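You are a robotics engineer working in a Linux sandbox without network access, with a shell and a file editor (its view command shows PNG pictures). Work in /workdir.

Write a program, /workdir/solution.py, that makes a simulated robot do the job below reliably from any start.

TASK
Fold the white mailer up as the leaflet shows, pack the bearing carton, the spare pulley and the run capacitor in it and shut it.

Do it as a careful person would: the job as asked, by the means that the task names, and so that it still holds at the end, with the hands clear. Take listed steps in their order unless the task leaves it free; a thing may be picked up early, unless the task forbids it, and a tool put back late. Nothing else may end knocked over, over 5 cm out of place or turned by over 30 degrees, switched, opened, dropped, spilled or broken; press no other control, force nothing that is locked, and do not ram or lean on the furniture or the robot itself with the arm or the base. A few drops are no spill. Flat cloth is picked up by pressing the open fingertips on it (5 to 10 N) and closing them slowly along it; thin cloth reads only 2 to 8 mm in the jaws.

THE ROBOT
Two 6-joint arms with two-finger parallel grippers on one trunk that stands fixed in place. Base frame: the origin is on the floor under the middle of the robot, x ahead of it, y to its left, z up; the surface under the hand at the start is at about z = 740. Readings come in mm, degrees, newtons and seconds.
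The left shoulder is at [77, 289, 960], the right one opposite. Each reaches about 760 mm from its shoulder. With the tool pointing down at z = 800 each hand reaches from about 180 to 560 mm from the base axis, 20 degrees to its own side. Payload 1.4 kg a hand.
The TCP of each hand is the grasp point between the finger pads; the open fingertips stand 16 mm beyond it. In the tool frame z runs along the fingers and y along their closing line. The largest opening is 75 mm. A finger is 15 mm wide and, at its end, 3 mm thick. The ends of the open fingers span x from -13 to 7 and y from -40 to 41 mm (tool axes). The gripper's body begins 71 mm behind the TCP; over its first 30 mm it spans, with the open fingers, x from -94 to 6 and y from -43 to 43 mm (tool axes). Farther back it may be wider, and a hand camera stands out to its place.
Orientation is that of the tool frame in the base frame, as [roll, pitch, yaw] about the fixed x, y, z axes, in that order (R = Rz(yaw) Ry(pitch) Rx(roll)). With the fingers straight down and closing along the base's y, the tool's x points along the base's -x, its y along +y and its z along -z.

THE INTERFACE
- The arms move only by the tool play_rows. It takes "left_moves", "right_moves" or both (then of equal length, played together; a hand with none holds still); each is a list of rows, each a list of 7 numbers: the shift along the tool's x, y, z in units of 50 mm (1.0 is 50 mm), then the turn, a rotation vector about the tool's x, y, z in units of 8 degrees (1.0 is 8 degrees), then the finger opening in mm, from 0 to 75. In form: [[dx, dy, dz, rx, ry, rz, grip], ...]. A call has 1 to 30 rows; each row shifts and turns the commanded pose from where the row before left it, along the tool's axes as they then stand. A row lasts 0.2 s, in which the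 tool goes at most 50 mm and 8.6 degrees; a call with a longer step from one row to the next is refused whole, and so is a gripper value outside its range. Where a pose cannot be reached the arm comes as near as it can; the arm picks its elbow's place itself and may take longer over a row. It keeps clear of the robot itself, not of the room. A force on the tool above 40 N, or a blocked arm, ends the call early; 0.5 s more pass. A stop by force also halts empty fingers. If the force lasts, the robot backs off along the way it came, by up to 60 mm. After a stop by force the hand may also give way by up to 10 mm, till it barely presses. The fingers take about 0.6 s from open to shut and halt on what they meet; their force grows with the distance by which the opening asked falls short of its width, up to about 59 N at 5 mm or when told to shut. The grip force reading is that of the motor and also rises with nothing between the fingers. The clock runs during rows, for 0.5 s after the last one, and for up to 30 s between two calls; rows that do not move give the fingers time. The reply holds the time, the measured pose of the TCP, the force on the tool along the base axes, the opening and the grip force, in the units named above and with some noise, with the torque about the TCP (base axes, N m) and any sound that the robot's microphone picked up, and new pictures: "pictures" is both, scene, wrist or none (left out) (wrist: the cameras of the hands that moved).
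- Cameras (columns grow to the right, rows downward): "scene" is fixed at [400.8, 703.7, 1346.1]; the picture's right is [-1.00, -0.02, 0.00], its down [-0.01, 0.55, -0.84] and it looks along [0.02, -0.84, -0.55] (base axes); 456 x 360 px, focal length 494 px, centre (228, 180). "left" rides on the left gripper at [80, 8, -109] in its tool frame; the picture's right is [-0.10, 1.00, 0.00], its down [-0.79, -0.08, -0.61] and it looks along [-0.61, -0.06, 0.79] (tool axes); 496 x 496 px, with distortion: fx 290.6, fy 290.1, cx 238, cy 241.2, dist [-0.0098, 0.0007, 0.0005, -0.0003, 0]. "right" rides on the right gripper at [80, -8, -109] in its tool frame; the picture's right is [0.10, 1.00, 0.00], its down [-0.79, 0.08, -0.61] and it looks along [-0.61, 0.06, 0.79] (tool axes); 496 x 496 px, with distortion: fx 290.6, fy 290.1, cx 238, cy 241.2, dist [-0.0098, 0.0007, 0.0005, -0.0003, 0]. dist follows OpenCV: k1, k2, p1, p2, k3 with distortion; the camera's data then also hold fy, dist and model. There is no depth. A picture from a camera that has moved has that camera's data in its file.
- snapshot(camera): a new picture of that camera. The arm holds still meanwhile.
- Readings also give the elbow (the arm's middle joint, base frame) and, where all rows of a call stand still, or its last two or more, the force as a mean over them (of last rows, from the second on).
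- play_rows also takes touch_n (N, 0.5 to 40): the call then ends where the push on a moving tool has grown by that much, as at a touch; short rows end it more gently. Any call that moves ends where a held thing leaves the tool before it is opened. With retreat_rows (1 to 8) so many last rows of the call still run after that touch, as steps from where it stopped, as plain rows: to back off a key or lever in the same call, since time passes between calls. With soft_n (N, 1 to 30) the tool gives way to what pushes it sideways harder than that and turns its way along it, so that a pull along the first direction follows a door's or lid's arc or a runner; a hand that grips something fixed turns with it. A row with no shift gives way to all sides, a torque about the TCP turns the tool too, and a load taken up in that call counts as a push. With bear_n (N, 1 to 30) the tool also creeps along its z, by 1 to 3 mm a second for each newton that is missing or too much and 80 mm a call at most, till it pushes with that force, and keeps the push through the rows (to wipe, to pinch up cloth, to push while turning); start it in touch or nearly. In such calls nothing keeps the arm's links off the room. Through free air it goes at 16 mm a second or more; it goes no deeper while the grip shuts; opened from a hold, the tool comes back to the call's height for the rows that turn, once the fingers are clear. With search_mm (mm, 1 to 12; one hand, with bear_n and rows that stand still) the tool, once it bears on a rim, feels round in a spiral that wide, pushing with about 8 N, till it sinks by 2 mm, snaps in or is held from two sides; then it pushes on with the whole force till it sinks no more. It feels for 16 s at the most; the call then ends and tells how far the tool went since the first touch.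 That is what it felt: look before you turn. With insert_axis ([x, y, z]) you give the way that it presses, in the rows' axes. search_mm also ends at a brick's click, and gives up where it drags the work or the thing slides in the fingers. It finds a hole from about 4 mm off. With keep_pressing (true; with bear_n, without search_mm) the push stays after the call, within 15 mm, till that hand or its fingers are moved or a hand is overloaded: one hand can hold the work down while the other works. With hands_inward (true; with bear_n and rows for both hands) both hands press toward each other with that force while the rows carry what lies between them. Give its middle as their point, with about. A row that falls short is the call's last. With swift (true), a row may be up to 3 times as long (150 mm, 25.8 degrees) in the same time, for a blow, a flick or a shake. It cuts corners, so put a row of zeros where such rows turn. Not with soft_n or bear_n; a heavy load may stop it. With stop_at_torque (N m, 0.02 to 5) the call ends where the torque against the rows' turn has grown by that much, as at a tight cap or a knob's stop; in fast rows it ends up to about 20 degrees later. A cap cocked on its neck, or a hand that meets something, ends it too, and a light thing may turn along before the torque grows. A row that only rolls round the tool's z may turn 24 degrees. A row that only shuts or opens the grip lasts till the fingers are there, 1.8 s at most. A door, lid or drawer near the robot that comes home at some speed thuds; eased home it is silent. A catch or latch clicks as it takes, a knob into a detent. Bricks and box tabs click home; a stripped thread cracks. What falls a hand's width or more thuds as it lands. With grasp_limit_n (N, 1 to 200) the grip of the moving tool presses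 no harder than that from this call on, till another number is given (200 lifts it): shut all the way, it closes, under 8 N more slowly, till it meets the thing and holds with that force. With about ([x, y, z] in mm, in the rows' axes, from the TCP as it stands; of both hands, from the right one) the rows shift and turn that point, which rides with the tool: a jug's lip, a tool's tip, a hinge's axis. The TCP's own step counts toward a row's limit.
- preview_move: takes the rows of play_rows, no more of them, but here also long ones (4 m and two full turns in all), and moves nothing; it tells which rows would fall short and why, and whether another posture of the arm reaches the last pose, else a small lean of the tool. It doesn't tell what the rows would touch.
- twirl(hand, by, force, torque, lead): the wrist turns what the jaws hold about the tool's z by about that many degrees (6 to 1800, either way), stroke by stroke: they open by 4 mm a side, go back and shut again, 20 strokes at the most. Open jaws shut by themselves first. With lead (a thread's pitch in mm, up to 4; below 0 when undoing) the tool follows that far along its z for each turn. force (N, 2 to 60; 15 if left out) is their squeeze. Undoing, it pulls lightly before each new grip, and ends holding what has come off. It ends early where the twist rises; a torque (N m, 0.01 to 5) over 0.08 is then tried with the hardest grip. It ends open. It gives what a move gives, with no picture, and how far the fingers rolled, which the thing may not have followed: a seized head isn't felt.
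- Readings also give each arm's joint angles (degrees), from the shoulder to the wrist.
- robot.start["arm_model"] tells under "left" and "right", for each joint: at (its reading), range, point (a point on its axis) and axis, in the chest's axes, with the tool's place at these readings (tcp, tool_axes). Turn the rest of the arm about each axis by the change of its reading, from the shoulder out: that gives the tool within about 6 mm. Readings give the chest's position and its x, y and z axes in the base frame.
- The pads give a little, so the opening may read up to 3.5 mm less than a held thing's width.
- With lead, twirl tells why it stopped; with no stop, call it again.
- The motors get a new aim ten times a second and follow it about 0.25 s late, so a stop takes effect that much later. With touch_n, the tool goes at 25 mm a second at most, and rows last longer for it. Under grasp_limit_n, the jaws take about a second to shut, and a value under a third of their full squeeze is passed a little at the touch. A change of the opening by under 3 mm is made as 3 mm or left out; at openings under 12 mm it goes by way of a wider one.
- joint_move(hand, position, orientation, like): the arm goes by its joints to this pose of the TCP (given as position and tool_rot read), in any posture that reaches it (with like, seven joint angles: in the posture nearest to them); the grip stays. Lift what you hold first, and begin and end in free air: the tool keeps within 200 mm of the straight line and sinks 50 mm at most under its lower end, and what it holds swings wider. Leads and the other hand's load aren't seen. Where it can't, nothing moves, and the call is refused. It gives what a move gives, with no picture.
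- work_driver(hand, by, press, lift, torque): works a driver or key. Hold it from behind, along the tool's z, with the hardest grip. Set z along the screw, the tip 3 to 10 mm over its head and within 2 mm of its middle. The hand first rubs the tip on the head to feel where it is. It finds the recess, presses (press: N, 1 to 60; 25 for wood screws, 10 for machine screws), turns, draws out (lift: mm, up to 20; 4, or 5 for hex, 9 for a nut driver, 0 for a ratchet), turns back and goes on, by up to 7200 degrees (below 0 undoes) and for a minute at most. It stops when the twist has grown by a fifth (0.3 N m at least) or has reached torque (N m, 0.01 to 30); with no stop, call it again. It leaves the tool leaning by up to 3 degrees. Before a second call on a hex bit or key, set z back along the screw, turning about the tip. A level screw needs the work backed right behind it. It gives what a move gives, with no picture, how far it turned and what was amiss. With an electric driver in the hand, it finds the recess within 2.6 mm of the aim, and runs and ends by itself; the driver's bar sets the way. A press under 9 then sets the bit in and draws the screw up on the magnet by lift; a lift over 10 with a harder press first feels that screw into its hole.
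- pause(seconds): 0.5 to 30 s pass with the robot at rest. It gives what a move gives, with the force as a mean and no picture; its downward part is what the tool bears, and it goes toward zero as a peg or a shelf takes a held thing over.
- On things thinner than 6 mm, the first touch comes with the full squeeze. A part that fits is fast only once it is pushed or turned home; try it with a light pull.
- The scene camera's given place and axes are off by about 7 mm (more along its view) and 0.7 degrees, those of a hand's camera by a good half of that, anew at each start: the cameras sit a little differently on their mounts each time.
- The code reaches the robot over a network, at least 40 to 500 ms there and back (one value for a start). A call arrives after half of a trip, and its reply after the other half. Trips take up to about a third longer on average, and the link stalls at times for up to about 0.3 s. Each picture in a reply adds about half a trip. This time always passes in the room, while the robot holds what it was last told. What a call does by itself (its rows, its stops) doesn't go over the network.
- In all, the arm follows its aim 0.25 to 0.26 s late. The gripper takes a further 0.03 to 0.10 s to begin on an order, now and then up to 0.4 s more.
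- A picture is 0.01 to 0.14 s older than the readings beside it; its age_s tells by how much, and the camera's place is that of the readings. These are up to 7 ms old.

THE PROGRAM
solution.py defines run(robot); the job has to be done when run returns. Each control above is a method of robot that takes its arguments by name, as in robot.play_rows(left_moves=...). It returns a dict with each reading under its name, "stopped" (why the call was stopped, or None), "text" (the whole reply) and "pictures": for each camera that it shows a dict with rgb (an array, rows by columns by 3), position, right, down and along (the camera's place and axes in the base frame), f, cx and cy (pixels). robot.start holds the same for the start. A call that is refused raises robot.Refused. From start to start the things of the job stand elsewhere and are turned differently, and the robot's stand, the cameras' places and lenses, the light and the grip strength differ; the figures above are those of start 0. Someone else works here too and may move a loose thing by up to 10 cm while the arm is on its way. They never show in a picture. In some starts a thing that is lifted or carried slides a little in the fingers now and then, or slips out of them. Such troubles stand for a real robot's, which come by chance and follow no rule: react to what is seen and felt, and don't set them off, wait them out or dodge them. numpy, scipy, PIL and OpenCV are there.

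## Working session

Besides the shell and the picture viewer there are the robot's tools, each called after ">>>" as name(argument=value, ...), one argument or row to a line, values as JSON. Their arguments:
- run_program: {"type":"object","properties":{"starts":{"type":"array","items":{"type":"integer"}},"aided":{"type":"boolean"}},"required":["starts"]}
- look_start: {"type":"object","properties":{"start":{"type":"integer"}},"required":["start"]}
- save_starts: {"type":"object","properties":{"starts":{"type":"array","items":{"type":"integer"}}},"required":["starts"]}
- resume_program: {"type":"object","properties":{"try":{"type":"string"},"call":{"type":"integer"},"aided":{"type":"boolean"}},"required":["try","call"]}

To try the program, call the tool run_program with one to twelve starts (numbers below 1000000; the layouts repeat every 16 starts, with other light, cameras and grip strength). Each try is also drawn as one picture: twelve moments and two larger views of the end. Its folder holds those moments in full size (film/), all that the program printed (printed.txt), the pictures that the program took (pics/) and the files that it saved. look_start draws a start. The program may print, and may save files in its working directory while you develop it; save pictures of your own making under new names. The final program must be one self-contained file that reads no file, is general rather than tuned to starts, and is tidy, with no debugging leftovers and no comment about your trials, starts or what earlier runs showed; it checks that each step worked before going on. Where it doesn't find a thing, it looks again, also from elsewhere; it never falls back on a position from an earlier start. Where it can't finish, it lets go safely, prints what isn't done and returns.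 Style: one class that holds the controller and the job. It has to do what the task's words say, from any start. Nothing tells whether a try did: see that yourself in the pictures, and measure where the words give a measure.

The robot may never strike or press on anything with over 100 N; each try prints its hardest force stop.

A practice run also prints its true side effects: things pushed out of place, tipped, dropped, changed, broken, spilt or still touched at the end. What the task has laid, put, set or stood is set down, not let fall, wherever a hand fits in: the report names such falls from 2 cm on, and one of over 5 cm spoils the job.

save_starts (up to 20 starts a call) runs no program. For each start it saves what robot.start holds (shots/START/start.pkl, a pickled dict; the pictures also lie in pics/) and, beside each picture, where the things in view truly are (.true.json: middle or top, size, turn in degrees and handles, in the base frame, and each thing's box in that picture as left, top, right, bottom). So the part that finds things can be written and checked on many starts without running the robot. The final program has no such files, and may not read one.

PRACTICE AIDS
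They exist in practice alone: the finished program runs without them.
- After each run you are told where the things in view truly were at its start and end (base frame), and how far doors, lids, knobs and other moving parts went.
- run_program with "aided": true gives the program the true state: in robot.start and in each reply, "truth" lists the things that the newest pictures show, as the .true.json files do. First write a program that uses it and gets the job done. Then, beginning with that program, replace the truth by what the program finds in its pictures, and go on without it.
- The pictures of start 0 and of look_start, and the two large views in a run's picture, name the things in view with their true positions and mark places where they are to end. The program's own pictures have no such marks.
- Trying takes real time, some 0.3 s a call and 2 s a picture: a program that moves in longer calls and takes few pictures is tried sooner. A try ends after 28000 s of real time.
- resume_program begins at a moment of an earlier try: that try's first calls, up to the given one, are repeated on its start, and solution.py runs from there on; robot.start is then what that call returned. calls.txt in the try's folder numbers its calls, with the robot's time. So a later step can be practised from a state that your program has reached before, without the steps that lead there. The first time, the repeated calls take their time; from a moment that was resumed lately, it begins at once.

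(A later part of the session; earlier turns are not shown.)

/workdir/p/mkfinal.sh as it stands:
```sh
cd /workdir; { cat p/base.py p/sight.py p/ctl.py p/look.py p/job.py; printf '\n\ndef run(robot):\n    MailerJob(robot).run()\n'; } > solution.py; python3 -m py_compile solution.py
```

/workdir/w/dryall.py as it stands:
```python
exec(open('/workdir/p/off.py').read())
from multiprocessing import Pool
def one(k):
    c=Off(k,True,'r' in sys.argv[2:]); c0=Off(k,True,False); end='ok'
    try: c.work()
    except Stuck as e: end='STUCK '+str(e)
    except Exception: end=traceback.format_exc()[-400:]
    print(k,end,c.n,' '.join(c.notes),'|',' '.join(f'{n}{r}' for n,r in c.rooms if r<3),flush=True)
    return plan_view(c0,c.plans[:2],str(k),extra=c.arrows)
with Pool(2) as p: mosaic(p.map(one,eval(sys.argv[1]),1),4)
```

```bash
cd /workdir; sed -n 1,292p p/sight.py
```

```text
# ---------------------------------------------------------------- pictures

def ramp(value, low, high):
    return np.clip((value - low) / (high - low), 0, 1)


def project(view, points):
    """Pixels and depths of points."""
    local = (points - view.t) @ view.R
    depth = np.maximum(local[..., 2], 1)
    x, y = local[..., 0] / depth, local[..., 1] / depth
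    k1, k2, p1, p2 = view.lens.get('dist', np.zeros(4))[:4]
    r2 = np.minimum(x * x + y * y, 4)
    radial = 1 + r2 * (k1 + k2 * r2)
    u = x * radial + 2 * p1 * x * y + p2 * (r2 + 2 * x * x)
    v = y * radial + 2 * p2 * x * y + p1 * (r2 + 2 * y * y)
    f = view.lens['f']
    return np.stack([f * u + view.lens['cx'], view.lens.get('fy', f) * v + view.lens['cy']], -1), depth


def look_up(image, pixels, outside=0):
    """The values of an image (or a stack of images in its last axis) at pixels."""
    u, v = np.rint(pixels[..., 0]).astype(int), np.rint(pixels[..., 1]).astype(int)
    rows, columns = image.shape[:2]
    return np.where((u >= 0) & (u < columns) & (v >= 0) & (v < rows), image[v % rows, u % columns], outside)


def camera_axes(picture):
    U, _, V = np.linalg.svd(np.c_[picture['right'], picture['down'], picture['along']])
    return U @ V


def make_view(camera, picture, q, t, R, spread, balls, tint):
    """A picture with its camera's true pose, sorted into table, card and dark things.

    `spread` is the doubt about that pose (mm, degrees), `balls` the robot, `tint` the colour of the card.
    """
    view = SimpleNamespace(camera=camera, lens=picture, q=q, t=t, R=R, spread=np.repeat(spread, 3), strengths={})
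    log = np.log(cv2.GaussianBlur(picture['rgb'].astype('f4'), (0, 0), 0.7) + 8)
    view.red, view.blue = log[..., 0], log[..., 2]
    view.warmth = cv2.GaussianBlur(view.red - view.blue, (0, 0), 1) - tint
    view.wood = ramp(view.warmth, 0.22, 0.4)
    view.light = ramp(log[..., 1], np.log(58), np.log(80))
    view.card = (1 - view.wood) * view.light * ramp(view.warmth, -0.5, -0.3)
    view.robot = np.full(view.red.shape, 1e4, 'f4')
    local = (balls[:, :3] - t) @ R
    ring = np.c_[cos(np.arange(0, 360, 30)), sin(np.arange(0, 360, 30))]
    for i in np.argsort(-local[:, 2]):
        centre, radius = balls[i, :3], balls[i, 3] + 2 + local[i, 2] / 150
        if local[i, 2] > radius + 10:
            outline = project(view, centre + radius * ring @ axes(centre - t, R[:, 0])[:, :2].T)[0]
            cv2.fillConvexPoly(view.robot, np.clip(outline, -3000, 3000).astype('i4'), float(local[i, 2]))
    if camera in HANDS:
        view.robot[round(picture['cy'] + 0.3 * picture['f']):] = 0
    return view


# ---------------------------------------------------------------- seeing the mailer

def rim():
    """Points along the panels' borders: panel, place, the way out, and the crease there (0 at a cut edge)."""
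    found = []
    for name, panel in PANELS.items():
        for a, b in zip(panel.outline, np.roll(panel.outline, -1, 0)):
            length = np.linalg.norm(b - a)
            out, count = np.r_[(b - a)[::-1] * (1, -1) / length, 0], round(length / 6)
            for t in (np.arange(count) + 0.5) / max(count, 1):
                point = np.r_[a + (b - a) * t, 0]
                beside = list(PANELS)[(BORDERS @ (*(point + out * 0.5)[:2], 1)).max(1).argmin()]
                crease = INDEX[name] if beside == panel.parent else INDEX[beside] * (PANELS[beside].parent == name)
                notch = name == 'front' and abs(point[0]) < 14 and not crease
                tab = 'inner' in name and abs(point[0]) > 223 and 17 < abs(point[1]) < 45
                if not notch and not tab:
                    found.append((INDEX[name], point, out, crease))
    return [np.array(column) for column in zip(*found)]


def carries(name, other):
    """Whether a crease moves the other panel."""
    return other is not None and (other == name or carries(name, PANELS[other].parent))


RIM_PANEL, RIM_POINT, RIM_OUT, RIM_CREASE = rim()
CARRIES = np.array([[carries(name, other) for name in PANELS] for other in PANELS])
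Edges = namedtuple('Edges', 'panel point pixel normal faint weight')
Fit = namedtuple('Fit', 'score shape doubt views found lost')
DIRECTIONS = 16


def hits(shape, eye, points):
    """Where the rays from an eye through points meet each panel, in mm beyond the point (nan for a miss)."""
    Rs, ts = frames(shape)
    origin, rays = (eye - ts[:, None]) @ Rs, (points - eye) @ Rs
    share = -origin[..., 2] / np.where(rays[..., 2] == 0, 1e-9, rays[..., 2])
    met = origin[..., :2] + rays[..., :2] * share[..., None]
    inside = (BORDERS[..., :2] @ met.transpose(0, 2, 1) + BORDERS[..., 2:]).max(1) < 0
    return np.where(inside & (share > 0), (share - 1) * np.linalg.norm(points - eye, axis=1), np.nan)


def edges(shape, view):
    """The edges that a camera should see.  Their normals point from the card to its darker side, unless faint."""
    Rs, ts = frames(shape)
    R = Rs[RIM_PANEL]
    point, out = np.einsum('nij,nj->ni', R, RIM_POINT) + ts[RIM_PANEL], np.einsum('nij,nj->ni', R, RIM_OUT)
    ray = (view.t - point) / np.linalg.norm(view.t - point, axis=1)[:, None]
    facing = np.sum(ray * R[..., 2], 1)
    face = R[..., 2] * np.sign(facing)[:, None] * CARD / 2
    cut = RIM_CREASE == 0
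    fold = np.array([0, *(shape[name] for name in CREASES)])[RIM_CREASE] * np.sign(facing)
    point = point - out * np.clip(fold / 60, -1.1, 1.5)[:, None]
    band = cut & (np.sum(ray * out, 1) * CARD * view.lens['f'] > 1.2 * np.linalg.norm(view.t - point, axis=1))
    beyond = hits(shape, view.t, point + np.where(band[:, None], -face, face) + out)
    beyond[RIM_PANEL, np.arange(len(point))] = np.nan
    seen = ~(beyond < np.where(RIM_CREASE == np.arange(len(Rs))[:, None], -5, -1)).any(0) & (cut | (np.abs(fold) > 25))
    backed_by_card = ~np.isnan(beyond).all(0)
    near, far = np.flatnonzero(seen), np.flatnonzero(seen & band & backed_by_card)
    i, side = np.r_[near, far], np.r_[np.ones(len(near)), -np.ones(len(far))][:, None]
    point, along = point[i] + face[i] * side, np.cross(out[i], face[i]) * 2 / CARD
    pixel, depth = project(view, point)
    tangent = project(view, point + along)[0] - pixel
    size = np.linalg.norm(tangent, axis=1) + 1e-9
    normal = tangent[:, ::-1] * (1, -1) / size[:, None]
    width = np.sum(normal * (project(view, point + np.where(side > 0, out[i], face[i]))[0] - pixel), 1)
    normal *= np.where(width < 0, -1, 1)[:, None]
    weight = np.minimum(size, 1.3) * np.where(side[:, 0] > 0, ramp(np.abs(width), 0.05, 0.25), 0.6)
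    keep = (look_up(view.robot, pixel) > depth) & (depth > 40) & (weight > 0.05) & (point[:, 2] > TABLE - 2)
    return Edges(*(a[keep] for a in (RIM_PANEL[i], point, pixel, normal, (backed_by_card & ~band)[i], weight)))


def strength(step, card, wood, faint):
    """How well a fall in brightness suits an edge of the card, given what lies on its inner side."""
    return card * np.where(faint, 0.5 * ramp(np.abs(step), 0.02, 0.09) - 0.1, ramp(step, 0.03, 0.17) - 0.3) - 0.7 * wood


def strength_maps(view, slack):
    """For each direction and kind of edge, the best strength within some pixels, at half the picture's size."""
    if slack not in view.strengths:
        if slack > 1:
            kernel = cv2.getStructuringElement(cv2.MORPH_ELLIPSE, (slack + 1, slack + 1))
            maps = [cv2.GaussianBlur(cv2.dilate(m, kernel), (0, 0), slack / 4) for m in strength_maps(view, 1)]
        else:
            gx, gy = (cv2.Sobel(view.blue, -1, *order, scale=-1 / 8) for order in ((1, 0), (0, 1)))
            maps = []
            for faint in (False, True):
                for a in np.arange(DIRECTIONS) * 360 / DIRECTIONS:
                    c, s = float(cos(a)), float(sin(a))
                    step = gx * c + gy * s
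                    step = np.sign(step) * np.maximum(np.abs(step) - 0.7 * np.abs(gy * c - gx * s), 0)
                    card, wood = (np.roll(m, (round(3 * s), round(3 * c)), (0, 1)) for m in (view.card, view.wood))
                    m = cv2.dilate(strength(step, card, wood, faint), np.ones((3, 3)))
                    maps.append(cv2.blur(m, (3, 3))[::2, ::2])
        view.strengths[slack] = np.array(maps, 'f4')
    return view.strengths[slack]


def scores(view, e, pixels, slack):
    """How well the edges suit the picture where they fall on these pixels, give or take `slack` mm."""
    scale = view.lens['f'] / np.median(project(view, e.point)[1]) if len(e.point) else 1
    maps = strength_maps(view, int(2 ** np.clip(np.rint(np.log2(slack * scale)), 0, 4)))
    kind = np.rint(np.arctan2(*e.normal.T[::-1]) / (2 * np.pi) * DIRECTIONS).astype(int) % DIRECTIONS + DIRECTIONS * e.faint
    u, v = (np.clip(np.rint(pixels[..., k] / 2).astype(int), 0, maps.shape[2 - k] - 1) for k in (0, 1))
    return (maps[kind, v, u] * (look_up(view.robot, pixels) > 400)) @ e.weight


def score(views, shape, slack):
    return sum(scores(view, e, e.pixel, slack) for view in views for e in [edges(shape, view)])


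def search_place(views, shape, reach, twist, step, count=1):
    """The best few places for the mailer within a reach and a twist of where it is thought to be."""
    line = np.arange(-(reach // step), reach // step + 1) * step
    shifts = np.array([(x, y, 0) for x in line for y in line if np.hypot(x, y) <= reach + step / 2], 'f4')
    yaws = np.arange(-(twist // (step * 0.45)), twist // (step * 0.45) + 1) * step * 0.45 + shape['yaw']
    table = np.zeros((len(yaws), len(shifts)))
    for row, yaw in zip(table, yaws):
        for view in views:
            e = edges({**shape, 'yaw': yaw}, view)
            e = Edges(*(a[::1 + (len(shifts) > 150) * len(e.point) // 120] for a in e))
            row += scores(view, e, project(view, e.point + shifts[:, None])[0], step * 0.7)
    found = []
    for _ in range(count):
        i, j = np.unravel_index(table.argmax(), table.shape)
        found.append({**shape, 'x': shape['x'] + shifts[j, 0], 'y': shape['y'] + shifts[j, 1], 'yaw': yaws[i]})
        table[np.ix_(np.abs(wrap(yaws - yaws[i])) < step, np.linalg.norm(shifts - shifts[j], axis=1) < 2.5 * step)] = -1e9
    return found


def search_crease(views, shape, name, expected, spread):
    """The shape with one crease at the angle that suits the pictures best."""
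    angles = [a for a in expected + np.arange(-(spread * 2.5 // 4), spread * 2.5 // 4 + 1) * 4 if -30 - 32 * ('wing' in name) < a < 106]
    best = max(angles or [expected], key=lambda a: score(views, {**shape, name: a}, 2.5) - ((a - expected) / spread) ** 2 / 2)
    return {**shape, name: best}


def match(view, e, reach):
    """For each edge, the way along its normal to the best edge in the picture, and that one's strength."""
    offsets = np.arange(-reach - 4, reach + 4.01, 0.5)
    pixels = (e.pixel[:, None, None] + e.normal[:, None, None] * offsets[:, None, None]
              + (e.normal[:, ::-1] * (1, -1))[:, None, None] * np.array([-1.5, 0, 1.5])[:, None])
    blue = map_coordinates(view.blue, [pixels[..., 1], pixels[..., 0]], order=1, mode='nearest').mean(2)
    inner, middle = pixels[:, 2:-14, 1], pixels[:, 8:-8, 1]
    bright = np.exp(blue)
    slope = bright[:, 7:-9] - bright[:, 9:-7]
    slope = np.where(e.faint[:, None], np.abs(slope), slope)
    fit = strength((blue[:, 6:-10] - blue[:, 10:-6]) / 2, look_up(view.card, inner), look_up(view.wood, inner), e.faint[:, None])
    peak = (slope >= np.roll(slope, 1, 1)) & (slope >= np.roll(slope, -1, 1)) & (look_up(view.robot, middle) > 400)
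    peak[:, [0, -1]] = False
    fit = fit * peak
    k, n = np.clip((fit * (1 - 0.3 * np.abs(offsets[8:-8]) / reach)).argmax(1), 1, fit.shape[1] - 2), np.arange(len(fit))
    a, b, c = (slope[n, k + j] for j in (-1, 0, 1))
    return offsets[8:-8][k] + 0.5 * np.clip((a - c) / (2 * (a - 2 * b + c) - 1e-6), -1, 1), np.maximum(fit[n, k], 0)


def levers(shape, view, e):
    """Pixels that the edges move per mm or degree of the shape's values and of the camera's pose."""
    pull = np.array([np.sum((project(view, e.point + d * 0.1)[0] - e.pixel) * e.normal, 1) * 10 for d in np.eye(3)]).T

    def about(point):
        return np.radians(np.cross(e.point - point, pull))

    Rs, ts = frames(shape)
    columns = [pull[:, 0], pull[:, 1], about(ts[0])[:, 2], *np.zeros((2, len(pull)))]
    for i, (name, panel) in list(enumerate(PANELS.items()))[1:]:
        moved = CARRIES[e.panel, i] - shape['tipped'] * (name == 'back')
        columns.append(about(Rs[i] @ panel.hinge + ts[i]) @ Rs[i] @ cross(panel.out, UP) * moved)
    return np.array(columns).T, -np.c_[pull, about(view.t)]


def refine(views, shape, expected, spread, reaches=(8, 5, 3, 3)):
    """Fit the shape and the cameras' poses to the edges.

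    The fit holds the doubt left in the shape's values, the views with their poses corrected,
    the share of the sharp edges that were found, and the panels whose edges were not.
    """
    views, n = [copy(view) for view in views], len(FLAT)
    prior = 1 / np.r_[[spread[name] for name in FLAT], np.ravel([view.spread for view in views])] ** 2
    origin = np.array([expected[name] for name in FLAT])
    x = np.r_[np.array([shape[name] for name in FLAT]) - origin, np.zeros(6 * len(views))]
    for reach in reaches:
        parts = []
        for i, view in enumerate(views):
            e = edges(shape, view)
            miss, fit = match(view, e, reach)
            J = np.zeros((len(miss), len(x)))
            J[:, :n], J[:, n + 6 * i:n + 6 * i + 6] = levers(shape, view, e)
            lit = look_up(np.maximum(view.light, view.wood), e.pixel - 3 * e.normal)
            parts.append((J, miss, fit * e.weight, e.weight * ~e.faint * lit, e.panel))
        J, miss, weight, sharp, panel = (np.concatenate(a) for a in zip(*parts))
        step = np.zeros(len(x))
        for width in (reach, reach / 2, reach / 3):
            w = weight / (1 + ((miss - J @ step) / width) ** 2) ** 2 / reach
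            H = J.T @ (J * w[:, None]) + np.diag(prior)
            step = np.linalg.solve(H, J.T @ (w * miss) - prior * x)
        x += step
        shape = dict(zip(FLAT, origin + x[:n]))
        for i, view in enumerate(views):
            part = slice(n + 6 * i, n + 6 * i + 6)
            view.t, view.R = view.t + step[part][:3], turn(step[part][3:]) @ view.R
            view.information = J[:, part].T @ (J[:, part] * w[:, None])
    found = sharp * (weight > 0.1 * sharp) * (np.abs(miss - J @ step) < 2)
    lost = [name for name, i in INDEX.items() if i and found @ (panel == i) < 0.6 * (sharp @ (panel == i)) - 3]
    return Fit(score(views, shape, 1) - np.sum(prior * x * x) / 2, shape, dict(zip(FLAT, np.sqrt(np.diag(np.linalg.inv(H))))),
               views, found.sum() / (sharp.sum() + 5), lost)


def locate(views, expected, spread):
    """The mailer's shape from pictures, given what is expected and by how much each value may be off."""
    reach, twist = 2.5 * spread['x'], min(2.5 * spread['yaw'], 180)
    step = np.clip(reach / 7, 3, 14)
    fits = []
    for shape in search_place(views, expected, reach, twist, step, 2 + int(step / 3)):
        shape = search_place(views, shape, step, step * 0.5, 2.5)[0]
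        for name in CREASES:
            if spread[name] > 2.5:
                shape = search_crease(views, shape, name, expected[name], spread[name])
        fits.append(refine(views, shape, expected, spread))
    return max(fits, key=lambda fit: fit.score)


def recognise(views, expected, spread, fixed):
    """As `locate`, but ready for surprises: the mailer may have tipped or been moved, or a crease that is not fixed bent."""
    fit = locate(views, expected, spread)
    guesses = [expected] + [{**expected, 'tipped': 1 - expected['tipped']}] * int(12 < expected['back'] < 55)
    for least, width in ((0.7, 0), (0.6, 48), (0.4, 100)):
        if fit.found < least or (fit.lost and not width):
            wide = {**spread, 'x': width, 'y': width, 'yaw': width * 0.27} if width else spread
            for guess in guesses[not width:]:
                other = locate(views, guess, wide)
                if other.score > fit.score + 5 * bool(width):
                    fit, expected = other, guess
```

```bash
cd /workdir; sh p/mkfinal.sh; wc solution.py; awk 'length>135' solution.py | wc -l; python3 -m pyflakes solution.py 2>&1 | head; cp -r p p_v10; timeout 200 python3 w/dryall.py "[3,12]" | tail -8 | cut -c1-300
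```

```text
  2173  14815 115520 solution.py
6
python3.13: No module named pyflakes
3 ok 329 drag s 696>650 drag s 650>604 slide[364,-165,-136] slide[372,-150,-92] | 
12 ok 373 slide[340,0,-61] drag s 428>478 slide[364,150,-48] drag b 383>458 slide[396,195,-80] TROUBLE make the first side wall: the right hand has no room drag r 339>353 slide[380,210,-84] slide[396,135,-84] drag r 353>371 | 
```

>>> run_program(
  starts=[80,81,82,83,84,85,86,87,88,89,90,91],
)

```text
start 80: the program ran to its end; ended at 1733 s after 575 calls; force stops 1, the hardest at 40 N; side effects: none; picture: runs/073_start80/film.png
truly, at the start (base frame, mm): white mailer middle [374.0, -138.0, 741.0], turned -129.0 degrees; bearing carton middle [509.0, 118.0, 749.0], turned 107.0 degrees; white mailer inside top [377.0, -140.0, 743.0], turned -129.0 degrees; spare pulley middle [564.0, -58.0, 749.0], turned -30.0 degrees; run capacitor middle [620.0, 89.0, 750.0], turned -49.0 degrees; white mailer right outer wall middle [296.0, -235.0, 741.0], turned to -0.0 degrees (shut 90.0, open 0.0); white mailer back wall middle [445.0, -195.0, 741.0], turned to -0.0 degrees (shut 90.0, open 0.0); white mailer right back ear middle [371.0, -284.0, 741.0], turned to 0.0 degrees (shut 90.0, open 0.0); white mailer right wall top middle [274.0, -262.0, 741.0], turned to 0.0 degrees (shut 90.0, open 0.0); white mailer front wall middle [304.0, -81.0, 741.0], turned to 0.0 degrees (shut 90.0, open 0.0); white mailer right front ear middle [232.0, -172.0, 741.0], turned to -0.0 degrees (shut 90.0, open 0.0); white mailer right inner wall middle [252.0, -289.0, 741.0], turned to 0.0 degrees (shut 90.0, open 0.0); white mailer right lid wing middle [448.0, -333.0, 741.0], turned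 to 0.0 degrees (shut 90.0, open 0.0); white mailer lid middle [514.0, -250.0, 741.0], turned to -0.0 degrees (shut 90.0, open 0.0); white mailer left back ear middle [517.0, -103.0, 741.0], turned to 0.0 degrees (shut 90.0, open 0.0); white mailer left outer wall middle [453.0, -40.0, 741.0], turned to -0.0 degrees (shut 90.0, open 0.0)
truly, at the end (base frame, mm): white mailer right wall top middle [374.0, -240.0, 804.0], turned to 92.5 degrees (shut 90.0, open 0.0); white mailer right outer wall middle [374.0, -244.0, 773.0], turned to 89.6 degrees (shut 90.0, open 0.0); white mailer right lid wing middle [376.0, -230.0, 779.0], turned to 95.0 degrees (shut 90.0, open 0.0); white mailer left wall top middle [403.0, -62.0, 804.0], turned to 91.1 degrees (shut 90.0, open 0.0); white mailer right inner wall middle [375.0, -237.0, 773.0], turned to 86.9 degrees (shut 90.0, open 0.0); white mailer left outer wall middle [403.0, -59.0, 773.0], turned to 89.6 degrees (shut 90.0, open 0.0); white mailer lid middle [389.0, -151.0, 802.0], turned to 91.0 degrees (shut 90.0, open 0.0); white mailer left lid wing middle [402.0, -71.0, 779.0], turned to 91.1 degrees (shut 90.0, open 0.0); white mailer left inner wall middle [402.0, -66.0, 773.0], turned to 88.2 degrees (shut 90.0, open 0.0); white mailer front wall middle [330.0, -142.0, 773.0], turned to 89.2 degrees (shut 90.0, open 0.0); white mailer tuck flap middle [333.0, -142.0, 772.0], turned to 88.6 degrees (shut 90.0, open 0.0); white mailer back wall middle [446.0, -161.0, 773.0], turned to 91.2 degrees (shut 90.0, open 0.0); leaflet middle [582.0, -464.0, 883.0], turned -134.0 degrees
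truly, parts that move: white mailer right outer wall turns from 90 (shut) to 0 (open) degrees: -0 at the start, -0 to 90.4 on the way, 89.6 at the end; white mailer back wall turns from 90 (shut) to 0 (open) degrees: -0 at the start, -0.1 to 91.9 on the way, 91.2 at the end; white mailer right back ear turns from 90 (shut) to 0 (open) degrees: 0 at the start, 0 to 149.2 on the way, 89.5 at the end; white mailer right wall top turns from 90 (shut) to 0 (open) degrees: 0 at the start, -0.1 to 99.7 on the way, 92.5 at the end; white mailer front wall turns from 90 (shut) to 0 (open) degrees: 0 at the start, 0 to 148.5 on the way, 89.2 at the end; white mailer right front ear turns from 90 (shut) to 0 (open) degrees: -0 at the start, -25.2 to 164.9 on the way, 89.5 at the end; white mailer right inner wall turns from 90 (shut) to 0 (open) degrees: 0 at the start, 0 to 109.6 on the way, 86.9 at the end; white mailer right lid wing turns from 90 (shut) to 0 (open) degrees: 0 at the start, 0 to 172 on the way, 95 at the end
The mailer is folded, packed and shut.

start 81: the program ran to its end; ended at 1788 s after 627 calls; force stops 0; side effects: none; picture: runs/073_start81/film.png
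truly, at the start (base frame, mm): white mailer middle [318.0, -241.0, 741.0], turned -138.0 degrees; bearing carton middle [566.0, 23.0, 749.0], turned -176.0 degrees; white mailer inside top [321.0, -244.0, 743.0], turned -138.0 degrees; spare pulley middle [551.0, -172.0, 749.0], turned -57.0 degrees; run capacitor middle [691.0, -114.0, 750.0], turned -2.0 degrees; white mailer back wall middle [378.0, -309.0, 741.0], turned to -0.0 degrees (shut 90.0, open 0.0); white mailer right back ear middle [291.0, -385.0, 741.0], turned to 0.0 degrees (shut 90.0, open 0.0); white mailer left front ear middle [345.0, -97.0, 741.0], turned to -0.0 degrees (shut 90.0, open 0.0); white mailer right outer wall middle [225.0, -324.0, 741.0], turned to -0.0 degrees (shut 90.0, open 0.0); white mailer lid middle [438.0, -375.0, 741.0], turned to -0.0 degrees (shut 90.0, open 0.0); white mailer left back ear middle [464.0, -230.0, 741.0], turned to 0.0 degrees (shut 90.0, open 0.0); white mailer front wall middle [258.0, -174.0, 741.0], turned to 0.0 degrees (shut 90.0, open 0.0); white mailer left outer wall middle [411.0, -158.0, 741.0], turned to -0.0 degrees (shut 90.0, open 0.0); white mailer right lid wing middle [359.0, -445.0, 741.0], turned to 0.0 degrees (shut 90.0, open 0.0); white mailer right wall top middle [199.0, -347.0, 741.0], turned to 0.0 degrees (shut 90.0, open 0.0); white mailer left lid wing middle [517.0, -305.0, 741.0], turned to 0.0 degrees (shut 90.0, open 0.0)
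truly, at the end (base frame, mm): white mailer right wall top middle [375.0, -232.0, 804.0], turned to 92.5 degrees (shut 90.0, open 0.0); white mailer right outer wall middle [375.0, -235.0, 773.0], turned to 89.6 degrees (shut 90.0, open 0.0); white mailer right lid wing middle [377.0, -223.0, 779.0], turned to 93.8 degrees (shut 90.0, open 0.0); white mailer right inner wall middle [376.0, -228.0, 773.0], turned to 86.8 degrees (shut 90.0, open 0.0); white mailer left wall top middle [398.0, -53.0, 805.0], turned to 90.2 degrees (shut 90.0, open 0.0); white mailer lid middle [387.0, -143.0, 802.0], turned to 91.1 degrees (shut 90.0, open 0.0); white mailer left outer wall middle [398.0, -50.0, 773.0], turned to 89.6 degrees (shut 90.0, open 0.0); white mailer left lid wing middle [397.0, -61.0, 779.0], turned to 90.0 degrees (shut 90.0, open 0.0); white mailer left inner wall middle [397.0, -57.0, 773.0], turned to 89.1 degrees (shut 90.0, open 0.0); white mailer front wall middle [328.0, -135.0, 773.0], turned to 89.2 degrees (shut 90.0, open 0.0); white mailer tuck flap middle [331.0, -136.0, 772.0], turned to 88.5 degrees (shut 90.0, open 0.0); white mailer back wall middle [444.0, -150.0, 773.0], turned to 91.2 degrees (shut 90.0, open 0.0); leaflet middle [580.0, -540.0, 883.0], turned -137.0 degrees
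truly, parts that move: white mailer back wall turns from 90 (shut) to 0 (open) degrees: -0 at the start, -0.1 to 91.2 on the way, 91.2 at the end; white mailer right back ear turns from 90 (shut) to 0 (open) degrees: 0 at the start, 0 to 156.7 on the way, 89.5 at the end; white mailer left front ear turns from 90 (shut) to 0 (open) degrees: -0 at the start, -25.2 to 148 on the way, 89.5 at the end; white mailer right outer wall turns from 90 (shut) to 0 (open) degrees: -0 at the start, -0 to 90.4 on the way, 89.6 at the end; white mailer lid turns from 90 (shut) to 0 (open) degrees: -0 at the start, -1.6 to 91.1 on the way, 91.1 at the end; white mailer left back ear turns from 90 (shut) to 0 (open) degrees: 0 at the start, 0 to 154.3 on the way, 89.5 at the end; white mailer front wall turns from 90 (shut) to 0 (open) degrees: 0 at the start, 0 to 148.4 on the way, 89.2 at the end; white mailer left outer wall turns from 90 (shut) to 0 (open) degrees: -0 at the start, -1.1 to 91.6 on the way, 89.6 at the end
Trying again to tilt the back wall up: the right hand has no room.
The mailer is folded, packed and shut.

start 82: the program ran to its end; ended at 1911 s after 654 calls; force stops 0; side effects: none; picture: runs/073_start82/film.png
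truly, at the start (base frame, mm): white mailer middle [319.0, -343.0, 741.0], turned -118.0 degrees; bearing carton middle [552.0, -261.0, 749.0], turned 9.0 degrees; white mailer inside top [323.0, -345.0, 743.0], turned -118.0 degrees; spare pulley middle [681.0, -288.0, 749.0], turned -32.0 degrees; run capacitor middle [576.0, 7.0, 750.0], turned -114.0 degrees; white mailer front wall middle [240.0, -301.0, 741.0], turned to 0.0 degrees (shut 90.0, open 0.0); white mailer back wall middle [400.0, -385.0, 741.0], turned to -0.0 degrees (shut 90.0, open 0.0); white mailer left outer wall middle [378.0, -232.0, 741.0], turned to -0.0 degrees (shut 90.0, open 0.0); white mailer right outer wall middle [261.0, -453.0, 741.0], turned to -0.0 degrees (shut 90.0, open 0.0); white mailer left front ear middle [295.0, -199.0, 741.0], turned to -0.0 degrees (shut 90.0, open 0.0); white mailer right front ear middle [186.0, -404.0, 741.0], turned to -0.0 degrees (shut 90.0, open 0.0); white mailer left back ear middle [453.0, -282.0, 741.0], turned to 0.0 degrees (shut 90.0, open 0.0); white mailer left wall top middle [394.0, -202.0, 741.0], turned to 0.0 degrees (shut 90.0, open 0.0); white mailer right back ear middle [344.0, -487.0, 741.0], turned to 0.0 degrees (shut 90.0, open 0.0); white mailer right wall top middle [245.0, -484.0, 741.0], turned to 0.0 degrees (shut 90.0, open 0.0); white mailer left inner wall middle [410.0, -171.0, 741.0], turned to 0.0 degrees (shut 90.0, open 0.0)
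truly, at the end (base frame, mm): white mailer right wall top middle [362.0, -267.0, 804.0], turned to 92.3 degrees (shut 90.0, open 0.0); white mailer right lid wing middle [363.0, -258.0, 779.0], turned to 92.4 degrees (shut 90.0, open 0.0); white mailer right outer wall middle [362.0, -270.0, 773.0], turned to 89.6 degrees (shut 90.0, open 0.0); white mailer right inner wall middle [362.0, -263.0, 773.0], turned to 87.0 degrees (shut 90.0, open 0.0); white mailer left wall top middle [381.0, -88.0, 805.0], turned to 90.2 degrees (shut 90.0, open 0.0); white mailer lid middle [372.0, -177.0, 802.0], turned to 91.0 degrees (shut 90.0, open 0.0); white mailer front wall middle [312.0, -171.0, 773.0], turned to 89.2 degrees (shut 90.0, open 0.0); white mailer tuck flap middle [315.0, -172.0, 772.0], turned to 88.6 degrees (shut 90.0, open 0.0); white mailer left outer wall middle [381.0, -84.0, 773.0], turned to 89.6 degrees (shut 90.0, open 0.0); white mailer left lid wing middle [380.0, -96.0, 779.0], turned to 91.3 degrees (shut 90.0, open 0.0); white mailer left inner wall middle [380.0, -91.0, 773.0], turned to 89.1 degrees (shut 90.0, open 0.0); white mailer back wall middle [429.0, -183.0, 773.0], turned to 91.2 degrees (shut 90.0, open 0.0); leaflet middle [583.0, -614.0, 883.0], turned -137.0 degrees
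truly, parts that move: white mailer front wall turns from 90 (shut) to 0 (open) degrees: 0 at the start, 0 to 148.9 on the way, 89.2 at the end; white mailer back wall turns from 90 (shut) to 0 (open) degrees: -0 at the start, -0.1 to 91.2 on the way, 91.2 at the end; white mailer left outer wall turns from 90 (shut) to 0 (open) degrees: -0 at the start, -0 to 91.2 on the way, 89.6 at the end; white mailer right outer wall turns from 90 (shut) to 0 (open) degrees: -0 at the start, -0 to 90.4 on the way, 89.6 at the end; white mailer left front ear turns from 90 (shut) to 0 (open) degrees: -0 at the start, -27 to 146.8 on the way, 89.5 at the end; white mailer right front ear turns from 90 (shut) to 0 (open) degrees: -0 at the start, -27 to 161.5 on the way, 89.5 at the end; white mailer left back ear turns from 90 (shut) to 0 (open) degrees: 0 at the start, 0 to 157.9 on the way, 89.5 at the end; white mailer left wall top turns from 90 (shut) to 0 (open) degrees: 0 at the start, -0.1 to 94.1 on the way, 90.2 at the end
Trying again to pack the parts: the run capacitor was not caught.
Trying again to pack the parts: the right hand has no room.
Trying again to pack the parts: the run capacitor was not caught.
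Trying again to pack the parts: the spare pulley slipped out.
The mailer is folded, packed and shut.

start 83: the program ran to its end; ended at 1684 s after 560 calls; force stops 2, the hardest at 40 N; side effects: none; picture: runs/073_start83/film.png
truly, at the start (base frame, mm): white mailer middle [400.0, -198.0, 741.0], turned -119.0 degrees; bearing carton middle [587.0, 159.0, 749.0], turned -116.0 degrees; white mailer inside top [403.0, -200.0, 743.0], turned -119.0 degrees; spare pulley middle [696.0, -112.0, 749.0], turned -81.0 degrees; run capacitor middle [488.0, 90.0, 750.0], turned 167.0 degrees; white mailer front wall middle [321.0, -154.0, 741.0], turned to 0.0 degrees (shut 90.0, open 0.0); white mailer right front ear middle [265.0, -256.0, 741.0], turned to -0.0 degrees (shut 90.0, open 0.0); white mailer left front ear middle [378.0, -53.0, 741.0], turned to -0.0 degrees (shut 90.0, open 0.0); white mailer right outer wall middle [339.0, -307.0, 741.0], turned to -0.0 degrees (shut 90.0, open 0.0); white mailer right wall top middle [322.0, -338.0, 741.0], turned to 0.0 degrees (shut 90.0, open 0.0); white mailer left outer wall middle [460.0, -89.0, 741.0], turned to -0.0 degrees (shut 90.0, open 0.0); white mailer back wall middle [479.0, -242.0, 741.0], turned to -0.0 degrees (shut 90.0, open 0.0); white mailer right inner wall middle [305.0, -368.0, 741.0], turned to 0.0 degrees (shut 90.0, open 0.0); white mailer left wall top middle [477.0, -58.0, 741.0], turned to 0.0 degrees (shut 90.0, open 0.0); white mailer right back ear middle [421.0, -343.0, 741.0], turned to 0.0 degrees (shut 90.0, open 0.0); white mailer left back ear middle [534.0, -140.0, 741.0], turned to 0.0 degrees (shut 90.0, open 0.0)
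truly, at the end (base frame, mm): white mailer right wall top middle [376.0, -257.0, 804.0], turned to 92.7 degrees (shut 90.0, open 0.0); white mailer right outer wall middle [376.0, -261.0, 773.0], turned to 89.6 degrees (shut 90.0, open 0.0); white mailer right lid wing middle [377.0, -248.0, 779.0], turned to 94.2 degrees (shut 90.0, open 0.0); white mailer left wall top middle [392.0, -78.0, 804.0], turned to 91.4 degrees (shut 90.0, open 0.0); white mailer right inner wall middle [376.0, -254.0, 773.0], turned to 86.7 degrees (shut 90.0, open 0.0); white mailer lid middle [384.0, -168.0, 802.0], turned to 91.1 degrees (shut 90.0, open 0.0); white mailer left outer wall middle [392.0, -74.0, 773.0], turned to 89.6 degrees (shut 90.0, open 0.0); white mailer left lid wing middle [391.0, -86.0, 779.0], turned to 91.0 degrees (shut 90.0, open 0.0); white mailer left inner wall middle [391.0, -82.0, 773.0], turned to 87.9 degrees (shut 90.0, open 0.0); white mailer front wall middle [325.0, -162.0, 773.0], turned to 89.2 degrees (shut 90.0, open 0.0); white mailer tuck flap middle [328.0, -163.0, 772.0], turned to 88.5 degrees (shut 90.0, open 0.0); white mailer back wall middle [442.0, -173.0, 773.0], turned to 91.2 degrees (shut 90.0, open 0.0); leaflet middle [667.0, -462.0, 883.0], turned -133.0 degrees
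truly, parts that move: white mailer front wall turns from 90 (shut) to 0 (open) degrees: 0 at the start, 0 to 148.8 on the way, 89.2 at the end; white mailer right front ear turns from 90 (shut) to 0 (open) degrees: -0 at the start, -25.9 to 160.2 on the way, 89.5 at the end; white mailer left front ear turns from 90 (shut) to 0 (open) degrees: -0 at the start, -25.9 to 156.9 on the way, 89.5 at the end; white mailer right outer wall turns from 90 (shut) to 0 (open) degrees: -0 at the start, -0 to 90.4 on the way, 89.6 at the end; white mailer right wall top turns from 90 (shut) to 0 (open) degrees: 0 at the start, -0.1 to 99 on the way, 92.7 at the end; white mailer left outer wall turns from 90 (shut) to 0 (open) degrees: -0 at the start, -0 to 91.1 on the way, 89.6 at the end; white mailer back wall turns from 90 (shut) to 0 (open) degrees: -0 at the start, -0.2 to 91.2 on the way, 91.2 at the end; white mailer right inner wall turns from 90 (shut) to 0 (open) degrees: 0 at the start, -0.1 to 110.2 on the way, 86.7 at the end
The mailer is folded, packed and shut.

start 84: the program ran to its end; ended at 1572 s after 627 calls; force stops 2, the hardest at 40 N; side effects: none; picture: runs/073_start84/film.png
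truly, at the start (base frame, mm): white mailer middle [317.0, 68.0, 741.0], turned -61.0 degrees; bearing carton middle [414.0, 365.0, 749.0], turned -73.0 degrees; white mailer inside top [320.0, 70.0, 743.0], turned -61.0 degrees; spare pulley middle [397.0, 460.0, 749.0], turned -124.0 degrees; run capacitor middle [531.0, 350.0, 750.0], turned 167.0 degrees; white mailer front wall middle [238.0, 23.0, 741.0], turned to 0.0 degrees (shut 90.0, open 0.0); white mailer right front ear middle [296.0, -77.0, 741.0], turned to -0.0 degrees (shut 90.0, open 0.0); white mailer right outer wall middle [378.0, -41.0, 741.0], turned to -0.0 degrees (shut 90.0, open 0.0); white mailer left front ear middle [182.0, 125.0, 741.0], turned to -0.0 degrees (shut 90.0, open 0.0); white mailer left outer wall middle [255.0, 176.0, 741.0], turned to -0.0 degrees (shut 90.0, open 0.0); white mailer back wall middle [396.0, 112.0, 741.0], turned to -0.0 degrees (shut 90.0, open 0.0); white mailer right wall top middle [395.0, -72.0, 741.0], turned to 0.0 degrees (shut 90.0, open 0.0); white mailer left wall top middle [238.0, 207.0, 741.0], turned to 0.0 degrees (shut 90.0, open 0.0); white mailer right back ear middle [452.0, 10.0, 741.0], turned to 0.0 degrees (shut 90.0, open 0.0); white mailer left back ear middle [337.0, 213.0, 741.0], turned to 0.0 degrees (shut 90.0, open 0.0); white mailer right inner wall middle [412.0, -101.0, 741.0], turned to 0.0 degrees (shut 90.0, open 0.0)
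truly, at the end (base frame, mm): white mailer left wall top middle [377.0, 233.0, 804.0], turned to 92.8 degrees (shut 90.0, open 0.0); white mailer right wall top middle [407.0, 55.0, 805.0], turned to 89.1 degrees (shut 90.0, open 0.0); white mailer left front ear middle [344.0, 227.0, 772.0], turned to 89.5 degrees (shut 90.0, open 0.0); white mailer left outer wall middle [376.0, 236.0, 773.0], turned to 89.6 degrees (shut 90.0, open 0.0); white mailer left lid wing middle [379.0, 225.0, 779.0], turned to 91.2 degrees (shut 90.0, open 0.0); white mailer left inner wall middle [378.0, 229.0, 773.0], turned to 86.6 degrees (shut 90.0, open 0.0); white mailer right outer wall middle [408.0, 52.0, 773.0], turned to 89.6 degrees (shut 90.0, open 0.0); white mailer right front ear middle [375.0, 50.0, 772.0], turned to 89.5 degrees (shut 90.0, open 0.0); white mailer right lid wing middle [406.0, 64.0, 779.0], turned to 91.0 degrees (shut 90.0, open 0.0); white mailer right inner wall middle [407.0, 59.0, 774.0], turned to 90.2 degrees (shut 90.0, open 0.0); white mailer lid middle [392.0, 144.0, 802.0], turned to 91.0 degrees (shut 90.0, open 0.0); white mailer front wall middle [334.0, 134.0, 773.0], turned to 89.2 degrees (shut 90.0, open 0.0); white mailer tuck flap middle [337.0, 135.0, 772.0], turned to 88.6 degrees (shut 90.0, open 0.0); white mailer back wall middle [450.0, 154.0, 773.0], turned to 91.2 degrees (shut 90.0, open 0.0); leaflet middle [686.0, 56.0, 883.0], turned -90.0 degrees
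truly, parts that move: white mailer front wall turns from 90 (shut) to 0 (open) degrees: 0 at the start, 0 to 147.7 on the way, 89.2 at the end; white mailer right front ear turns from 90 (shut) to 0 (open) degrees: -0 at the start, -23.1 to 149.6 on the way, 89.5 at the end; white mailer right outer wall turns from 90 (shut) to 0 (open) degrees: -0 at the start, -1.2 to 90.7 on the way, 89.6 at the end; white mailer left front ear turns from 90 (shut) to 0 (open) degrees: -0 at the start, -23.1 to 159.3 on the way, 89.5 at the end; white mailer left outer wall turns from 90 (shut) to 0 (open) degrees: -0 at the start, -0 to 90.4 on the way, 89.6 at the end; white mailer back wall turns from 90 (shut) to 0 (open) degrees: -0 at the start, -0.1 to 91.5 on the way, 91.2 at the end; white mailer right wall top turns from 90 (shut) to 0 (open) degrees: 0 at the start, 0 to 92.9 on the way, 89.1 at the end; white mailer left wall top turns from 90 (shut) to 0 (open) degrees: 0 at the start, -0.1 to 98.4 on the way, 92.8 at the end
Trying again to tilt the back wall up: the left hand has no room.
The mailer is folded, packed and shut.

start 85: the program ran to its end; ended at 2007 s after 699 calls; force stops 0; side effects: none; picture: runs/073_start85/film.png
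truly, at the start (base frame, mm): white mailer middle [303.0, -107.0, 741.0], turned -128.0 degrees; bearing carton middle [563.0, -85.0, 749.0], turned -12.0 degrees; white mailer inside top [306.0, -110.0, 743.0], turned -128.0 degrees; spare pulley middle [594.0, -166.0, 749.0], turned 42.0 degrees; run capacitor middle [573.0, 46.0, 750.0], turned 93.0 degrees; white mailer left front ear middle [303.0, 39.0, 741.0], turned to -0.0 degrees (shut 90.0, open 0.0); white mailer right outer wall middle [226.0, -206.0, 741.0], turned to -0.0 degrees (shut 90.0, open 0.0); white mailer right back ear middle [302.0, -254.0, 741.0], turned to 0.0 degrees (shut 90.0, open 0.0); white mailer back wall middle [374.0, -163.0, 741.0], turned to -0.0 degrees (shut 90.0, open 0.0); white mailer right wall top middle [205.0, -233.0, 741.0], turned to 0.0 degrees (shut 90.0, open 0.0); white mailer front wall middle [231.0, -52.0, 741.0], turned to 0.0 degrees (shut 90.0, open 0.0); white mailer left outer wall middle [379.0, -8.0, 741.0], turned to -0.0 degrees (shut 90.0, open 0.0); white mailer left wall top middle [401.0, 19.0, 741.0], turned to 0.0 degrees (shut 90.0, open 0.0); white mailer right front ear middle [161.0, -144.0, 741.0], turned to -0.0 degrees (shut 90.0, open 0.0); white mailer right inner wall middle [183.0, -261.0, 741.0], turned to 0.0 degrees (shut 90.0, open 0.0); white mailer left inner wall middle [422.0, 46.0, 741.0], turned to 0.0 degrees (shut 90.0, open 0.0)
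truly, at the end (base frame, mm): white mailer middle [381.0, -134.0, 741.0], turned -91.0 degrees; white mailer right wall top middle [380.0, -224.0, 804.0], turned to 92.3 degrees (shut 90.0, open 0.0); white mailer left wall top middle [382.0, -43.0, 805.0], turned to 89.7 degrees (shut 90.0, open 0.0); white mailer right lid wing middle [381.0, -216.0, 779.0], turned to 89.7 degrees (shut 90.0, open 0.0); white mailer right outer wall middle [380.0, -227.0, 773.0], turned to 89.6 degrees (shut 90.0, open 0.0); white mailer left outer wall middle [382.0, -40.0, 773.0], turned to 89.6 degrees (shut 90.0, open 0.0); white mailer right inner wall middle [380.0, -220.0, 773.0], turned to 87.0 degrees (shut 90.0, open 0.0); white mailer left lid wing middle [383.0, -52.0, 779.0], turned to 91.1 degrees (shut 90.0, open 0.0); white mailer left inner wall middle [382.0, -47.0, 774.0], turned to 89.7 degrees (shut 90.0, open 0.0); white mailer lid middle [381.0, -134.0, 802.0], turned to 91.1 degrees (shut 90.0, open 0.0); white mailer front wall middle [322.0, -133.0, 773.0], turned to 89.2 degrees (shut 90.0, open 0.0); white mailer tuck flap middle [325.0, -133.0, 772.0], turned to 88.5 degrees (shut 90.0, open 0.0); leaflet middle [514.0, -518.0, 883.0], turned -141.0 degrees; white mailer back wall middle [439.0, -134.0, 773.0], turned to 91.2 degrees (shut 90.0, open 0.0)
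truly, parts that move: white mailer left front ear turns from 90 (shut) to 0 (open) degrees: -0 at the start, -24.6 to 168.6 on the way, 89.5 at the end; white mailer right outer wall turns from 90 (shut) to 0 (open) degrees: -0 at the start, -0 to 90.4 on the way, 89.6 at the end; white mailer right back ear turns from 90 (shut) to 0 (open) degrees: 0 at the start, 0 to 157.4 on the way, 89.5 at the end; white mailer back wall turns from 90 (shut) to 0 (open) degrees: -0 at the start, -0.2 to 91.2 on the way, 91.2 at the end; white mailer right wall top turns from 90 (shut) to 0 (open) degrees: 0 at the start, -0.1 to 98.7 on the way, 92.3 at the end; white mailer front wall turns from 90 (shut) to 0 (open) degrees: 0 at the start, 0 to 148.2 on the way, 89.2 at the end; white mailer left outer wall turns from 90 (shut) to 0 (open) degrees: -0 at the start, -0 to 91.9 on the way, 89.6 at the end; white mailer left wall top turns from 90 (shut) to 0 (open) degrees: 0 at the start, -0.1 to 97.2 on the way, 89.7 at the end
Trying again to make the second side wall: the right hand has no room.
The mailer is folded, packed and shut.

start 86: the program ran to its end; ended at 1778 s after 616 calls; force stops 0; side effects: none; picture: runs/073_start86/film.png
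truly, at the start (base frame, mm): white mailer middle [330.0, -189.0, 741.0], turned -158.0 degrees; bearing carton middle [659.0, -232.0, 749.0], turned -117.0 degrees; white mailer inside top [332.0, -193.0, 743.0], turned -158.0 degrees; spare pulley middle [633.0, -75.0, 749.0], turned -42.0 degrees; run capacitor middle [514.0, 59.0, 750.0], turned 7.0 degrees; white mailer back wall middle [364.0, -273.0, 741.0], turned to -0.0 degrees (shut 90.0, open 0.0); white mailer right back ear middle [256.0, -316.0, 741.0], turned to 0.0 degrees (shut 90.0, open 0.0); white mailer right outer wall middle [214.0, -237.0, 741.0], turned to -0.0 degrees (shut 90.0, open 0.0); white mailer right wall top middle [182.0, -250.0, 741.0], turned to 0.0 degrees (shut 90.0, open 0.0); white mailer front wall middle [296.0, -106.0, 741.0], turned to 0.0 degrees (shut 90.0, open 0.0); white mailer lid middle [398.0, -355.0, 741.0], turned to -0.0 degrees (shut 90.0, open 0.0); white mailer right front ear middle [189.0, -151.0, 741.0], turned to -0.0 degrees (shut 90.0, open 0.0); white mailer right lid wing middle [301.0, -396.0, 741.0], turned to 0.0 degrees (shut 90.0, open 0.0); white mailer left back ear middle [471.0, -228.0, 741.0], turned to 0.0 degrees (shut 90.0, open 0.0); white mailer left outer wall middle [446.0, -142.0, 741.0], turned to -0.0 degrees (shut 90.0, open 0.0); white mailer right inner wall middle [150.0, -263.0, 741.0], turned to 0.0 degrees (shut 90.0, open 0.0)
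truly, at the end (base frame, mm): white mailer right wall top middle [359.0, -231.0, 804.0], turned to 92.3 degrees (shut 90.0, open 0.0); white mailer right outer wall middle [359.0, -234.0, 773.0], turned to 89.6 degrees (shut 90.0, open 0.0); white mailer right lid wing middle [362.0, -222.0, 779.0], turned to 93.9 degrees (shut 90.0, open 0.0); white mailer right inner wall middle [360.0, -227.0, 773.0], turned to 87.1 degrees (shut 90.0, open 0.0); white mailer left wall top middle [393.0, -54.0, 805.0], turned to 90.4 degrees (shut 90.0, open 0.0); white mailer lid middle [376.0, -143.0, 802.0], turned to 91.0 degrees (shut 90.0, open 0.0); white mailer left outer wall middle [394.0, -51.0, 773.0], turned to 89.6 degrees (shut 90.0, open 0.0); white mailer left lid wing middle [392.0, -62.0, 779.0], turned to 89.2 degrees (shut 90.0, open 0.0); white mailer left inner wall middle [392.0, -58.0, 773.0], turned to 88.9 degrees (shut 90.0, open 0.0); white mailer front wall middle [318.0, -131.0, 773.0], turned to 89.2 degrees (shut 90.0, open 0.0); white mailer tuck flap middle [321.0, -132.0, 772.0], turned to 88.6 degrees (shut 90.0, open 0.0); white mailer back wall middle [433.0, -153.0, 773.0], turned to 91.2 degrees (shut 90.0, open 0.0); leaflet middle [613.0, -528.0, 883.0], turned -134.0 degrees
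truly, parts that move: white mailer back wall turns from 90 (shut) to 0 (open) degrees: -0 at the start, -0.3 to 91.2 on the way, 91.2 at the end; white mailer right back ear turns from 90 (shut) to 0 (open) degrees: 0 at the start, 0 to 156.8 on the way, 89.5 at the end; white mailer right outer wall turns from 90 (shut) to 0 (open) degrees: -0 at the start, -0 to 90.4 on the way, 89.6 at the end; white mailer right wall top turns from 90 (shut) to 0 (open) degrees: 0 at the start, 0 to 98.9 on the way, 92.3 at the end; white mailer front wall turns from 90 (shut) to 0 (open) degrees: 0 at the start, 0 to 148.8 on the way, 89.2 at the end; white mailer lid turns from 90 (shut) to 0 (open) degrees: -0 at the start, -1 to 91.1 on the way, 91 at the end; white mailer right front ear turns from 90 (shut) to 0 (open) degrees: -0 at the start, -26.3 to 163.1 on the way, 89.5 at the end; white mailer right lid wing turns from 90 (shut) to 0 (open) degrees: 0 at the start, 0 to 172 on the way, 93.9 at the end
Trying again to raise the front wall: the front wall was not caught.
The mailer is folded, packed and shut.

start 87: the program ran to its end; ended at 1404 s after 543 calls; force stops 1, the hardest at 40 N; side effects: none; picture: runs/073_start87/film.png
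truly, at the start (base frame, mm): white mailer middle [375.0, -196.0, 741.0], turned -138.0 degrees; bearing carton middle [743.0, -108.0, 749.0], turned -103.0 degrees; white mailer inside top [378.0, -199.0, 743.0], turned -138.0 degrees; spare pulley middle [684.0, 42.0, 749.0], turned -55.0 degrees; run capacitor middle [539.0, 53.0, 750.0], turned 41.0 degrees; white mailer front wall middle [315.0, -129.0, 741.0], turned to 0.0 degrees (shut 90.0, open 0.0); white mailer right front ear middle [229.0, -207.0, 741.0], turned to -0.0 degrees (shut 90.0, open 0.0); white mailer right outer wall middle [282.0, -279.0, 741.0], turned to -0.0 degrees (shut 90.0, open 0.0); white mailer right wall top middle [256.0, -302.0, 741.0], turned to 0.0 degrees (shut 90.0, open 0.0); white mailer right inner wall middle [231.0, -325.0, 741.0], turned to 0.0 degrees (shut 90.0, open 0.0); white mailer left front ear middle [402.0, -52.0, 741.0], turned to -0.0 degrees (shut 90.0, open 0.0); white mailer back wall middle [436.0, -263.0, 741.0], turned to -0.0 degrees (shut 90.0, open 0.0); white mailer right back ear middle [348.0, -340.0, 741.0], turned to 0.0 degrees (shut 90.0, open 0.0); white mailer left outer wall middle [468.0, -112.0, 741.0], turned to -0.0 degrees (shut 90.0, open 0.0); white mailer left wall top middle [494.0, -89.0, 741.0], turned to 0.0 degrees (shut 90.0, open 0.0); white mailer left back ear middle [521.0, -185.0, 741.0], turned to 0.0 degrees (shut 90.0, open 0.0)
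truly, at the end (base frame, mm): white mailer right wall top middle [373.0, -254.0, 804.0], turned to 92.8 degrees (shut 90.0, open 0.0); white mailer left wall top middle [396.0, -75.0, 804.0], turned to 91.8 degrees (shut 90.0, open 0.0); white mailer right lid wing middle [375.0, -244.0, 779.0], turned to 93.4 degrees (shut 90.0, open 0.0); white mailer right outer wall middle [373.0, -257.0, 773.0], turned to 89.6 degrees (shut 90.0, open 0.0); white mailer right inner wall middle [374.0, -250.0, 773.0], turned to 86.6 degrees (shut 90.0, open 0.0); white mailer lid middle [385.0, -164.0, 803.0], turned to 90.5 degrees (shut 90.0, open 0.0); white mailer left outer wall middle [397.0, -71.0, 773.0], turned to 89.6 degrees (shut 90.0, open 0.0); white mailer left lid wing middle [395.0, -83.0, 779.0], turned to 89.9 degrees (shut 90.0, open 0.0); white mailer left inner wall middle [396.0, -78.0, 773.0], turned to 87.5 degrees (shut 90.0, open 0.0); white mailer front wall middle [326.0, -157.0, 773.0], turned to 89.2 degrees (shut 90.0, open 0.0); white mailer tuck flap middle [329.0, -157.0, 773.0], turned to 89.1 degrees (shut 90.0, open 0.0); white mailer back wall middle [443.0, -171.0, 773.0], turned to 91.2 degrees (shut 90.0, open 0.0)
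truly, parts that move: white mailer front wall turns from 90 (shut) to 0 (open) degrees: 0 at the start, 0 to 147 on the way, 89.2 at the end; white mailer right front ear turns from 90 (shut) to 0 (open) degrees: -0 at the start, -21 to 163.6 on the way, 89.5 at the end; white mailer right outer wall turns from 90 (shut) to 0 (open) degrees: -0 at the start, -0 to 90.4 on the way, 89.6 at the end; white mailer right wall top turns from 90 (shut) to 0 (open) degrees: 0 at the start, 0 to 99.6 on the way, 92.8 at the end; white mailer right inner wall turns from 90 (shut) to 0 (open) degrees: 0 at the start, 0 to 107 on the way, 86.6 at the end; white mailer left front ear turns from 90 (shut) to 0 (open) degrees: -0 at the start, -21 to 146 on the way, 89.5 at the end; white mailer back wall turns from 90 (shut) to 0 (open) degrees: -0 at the start, -0.2 to 91.2 on the way, 91.2 at the end; white mailer right back ear turns from 90 (shut) to 0 (open) degrees: 0 at the start, 0 to 156.1 on the way, 89.5 at the end
The mailer is folded, packed and shut.

start 88: the program ran to its end; ended at 1630 s after 578 calls; force stops 0; side effects: none; picture: runs/073_start88/film.png
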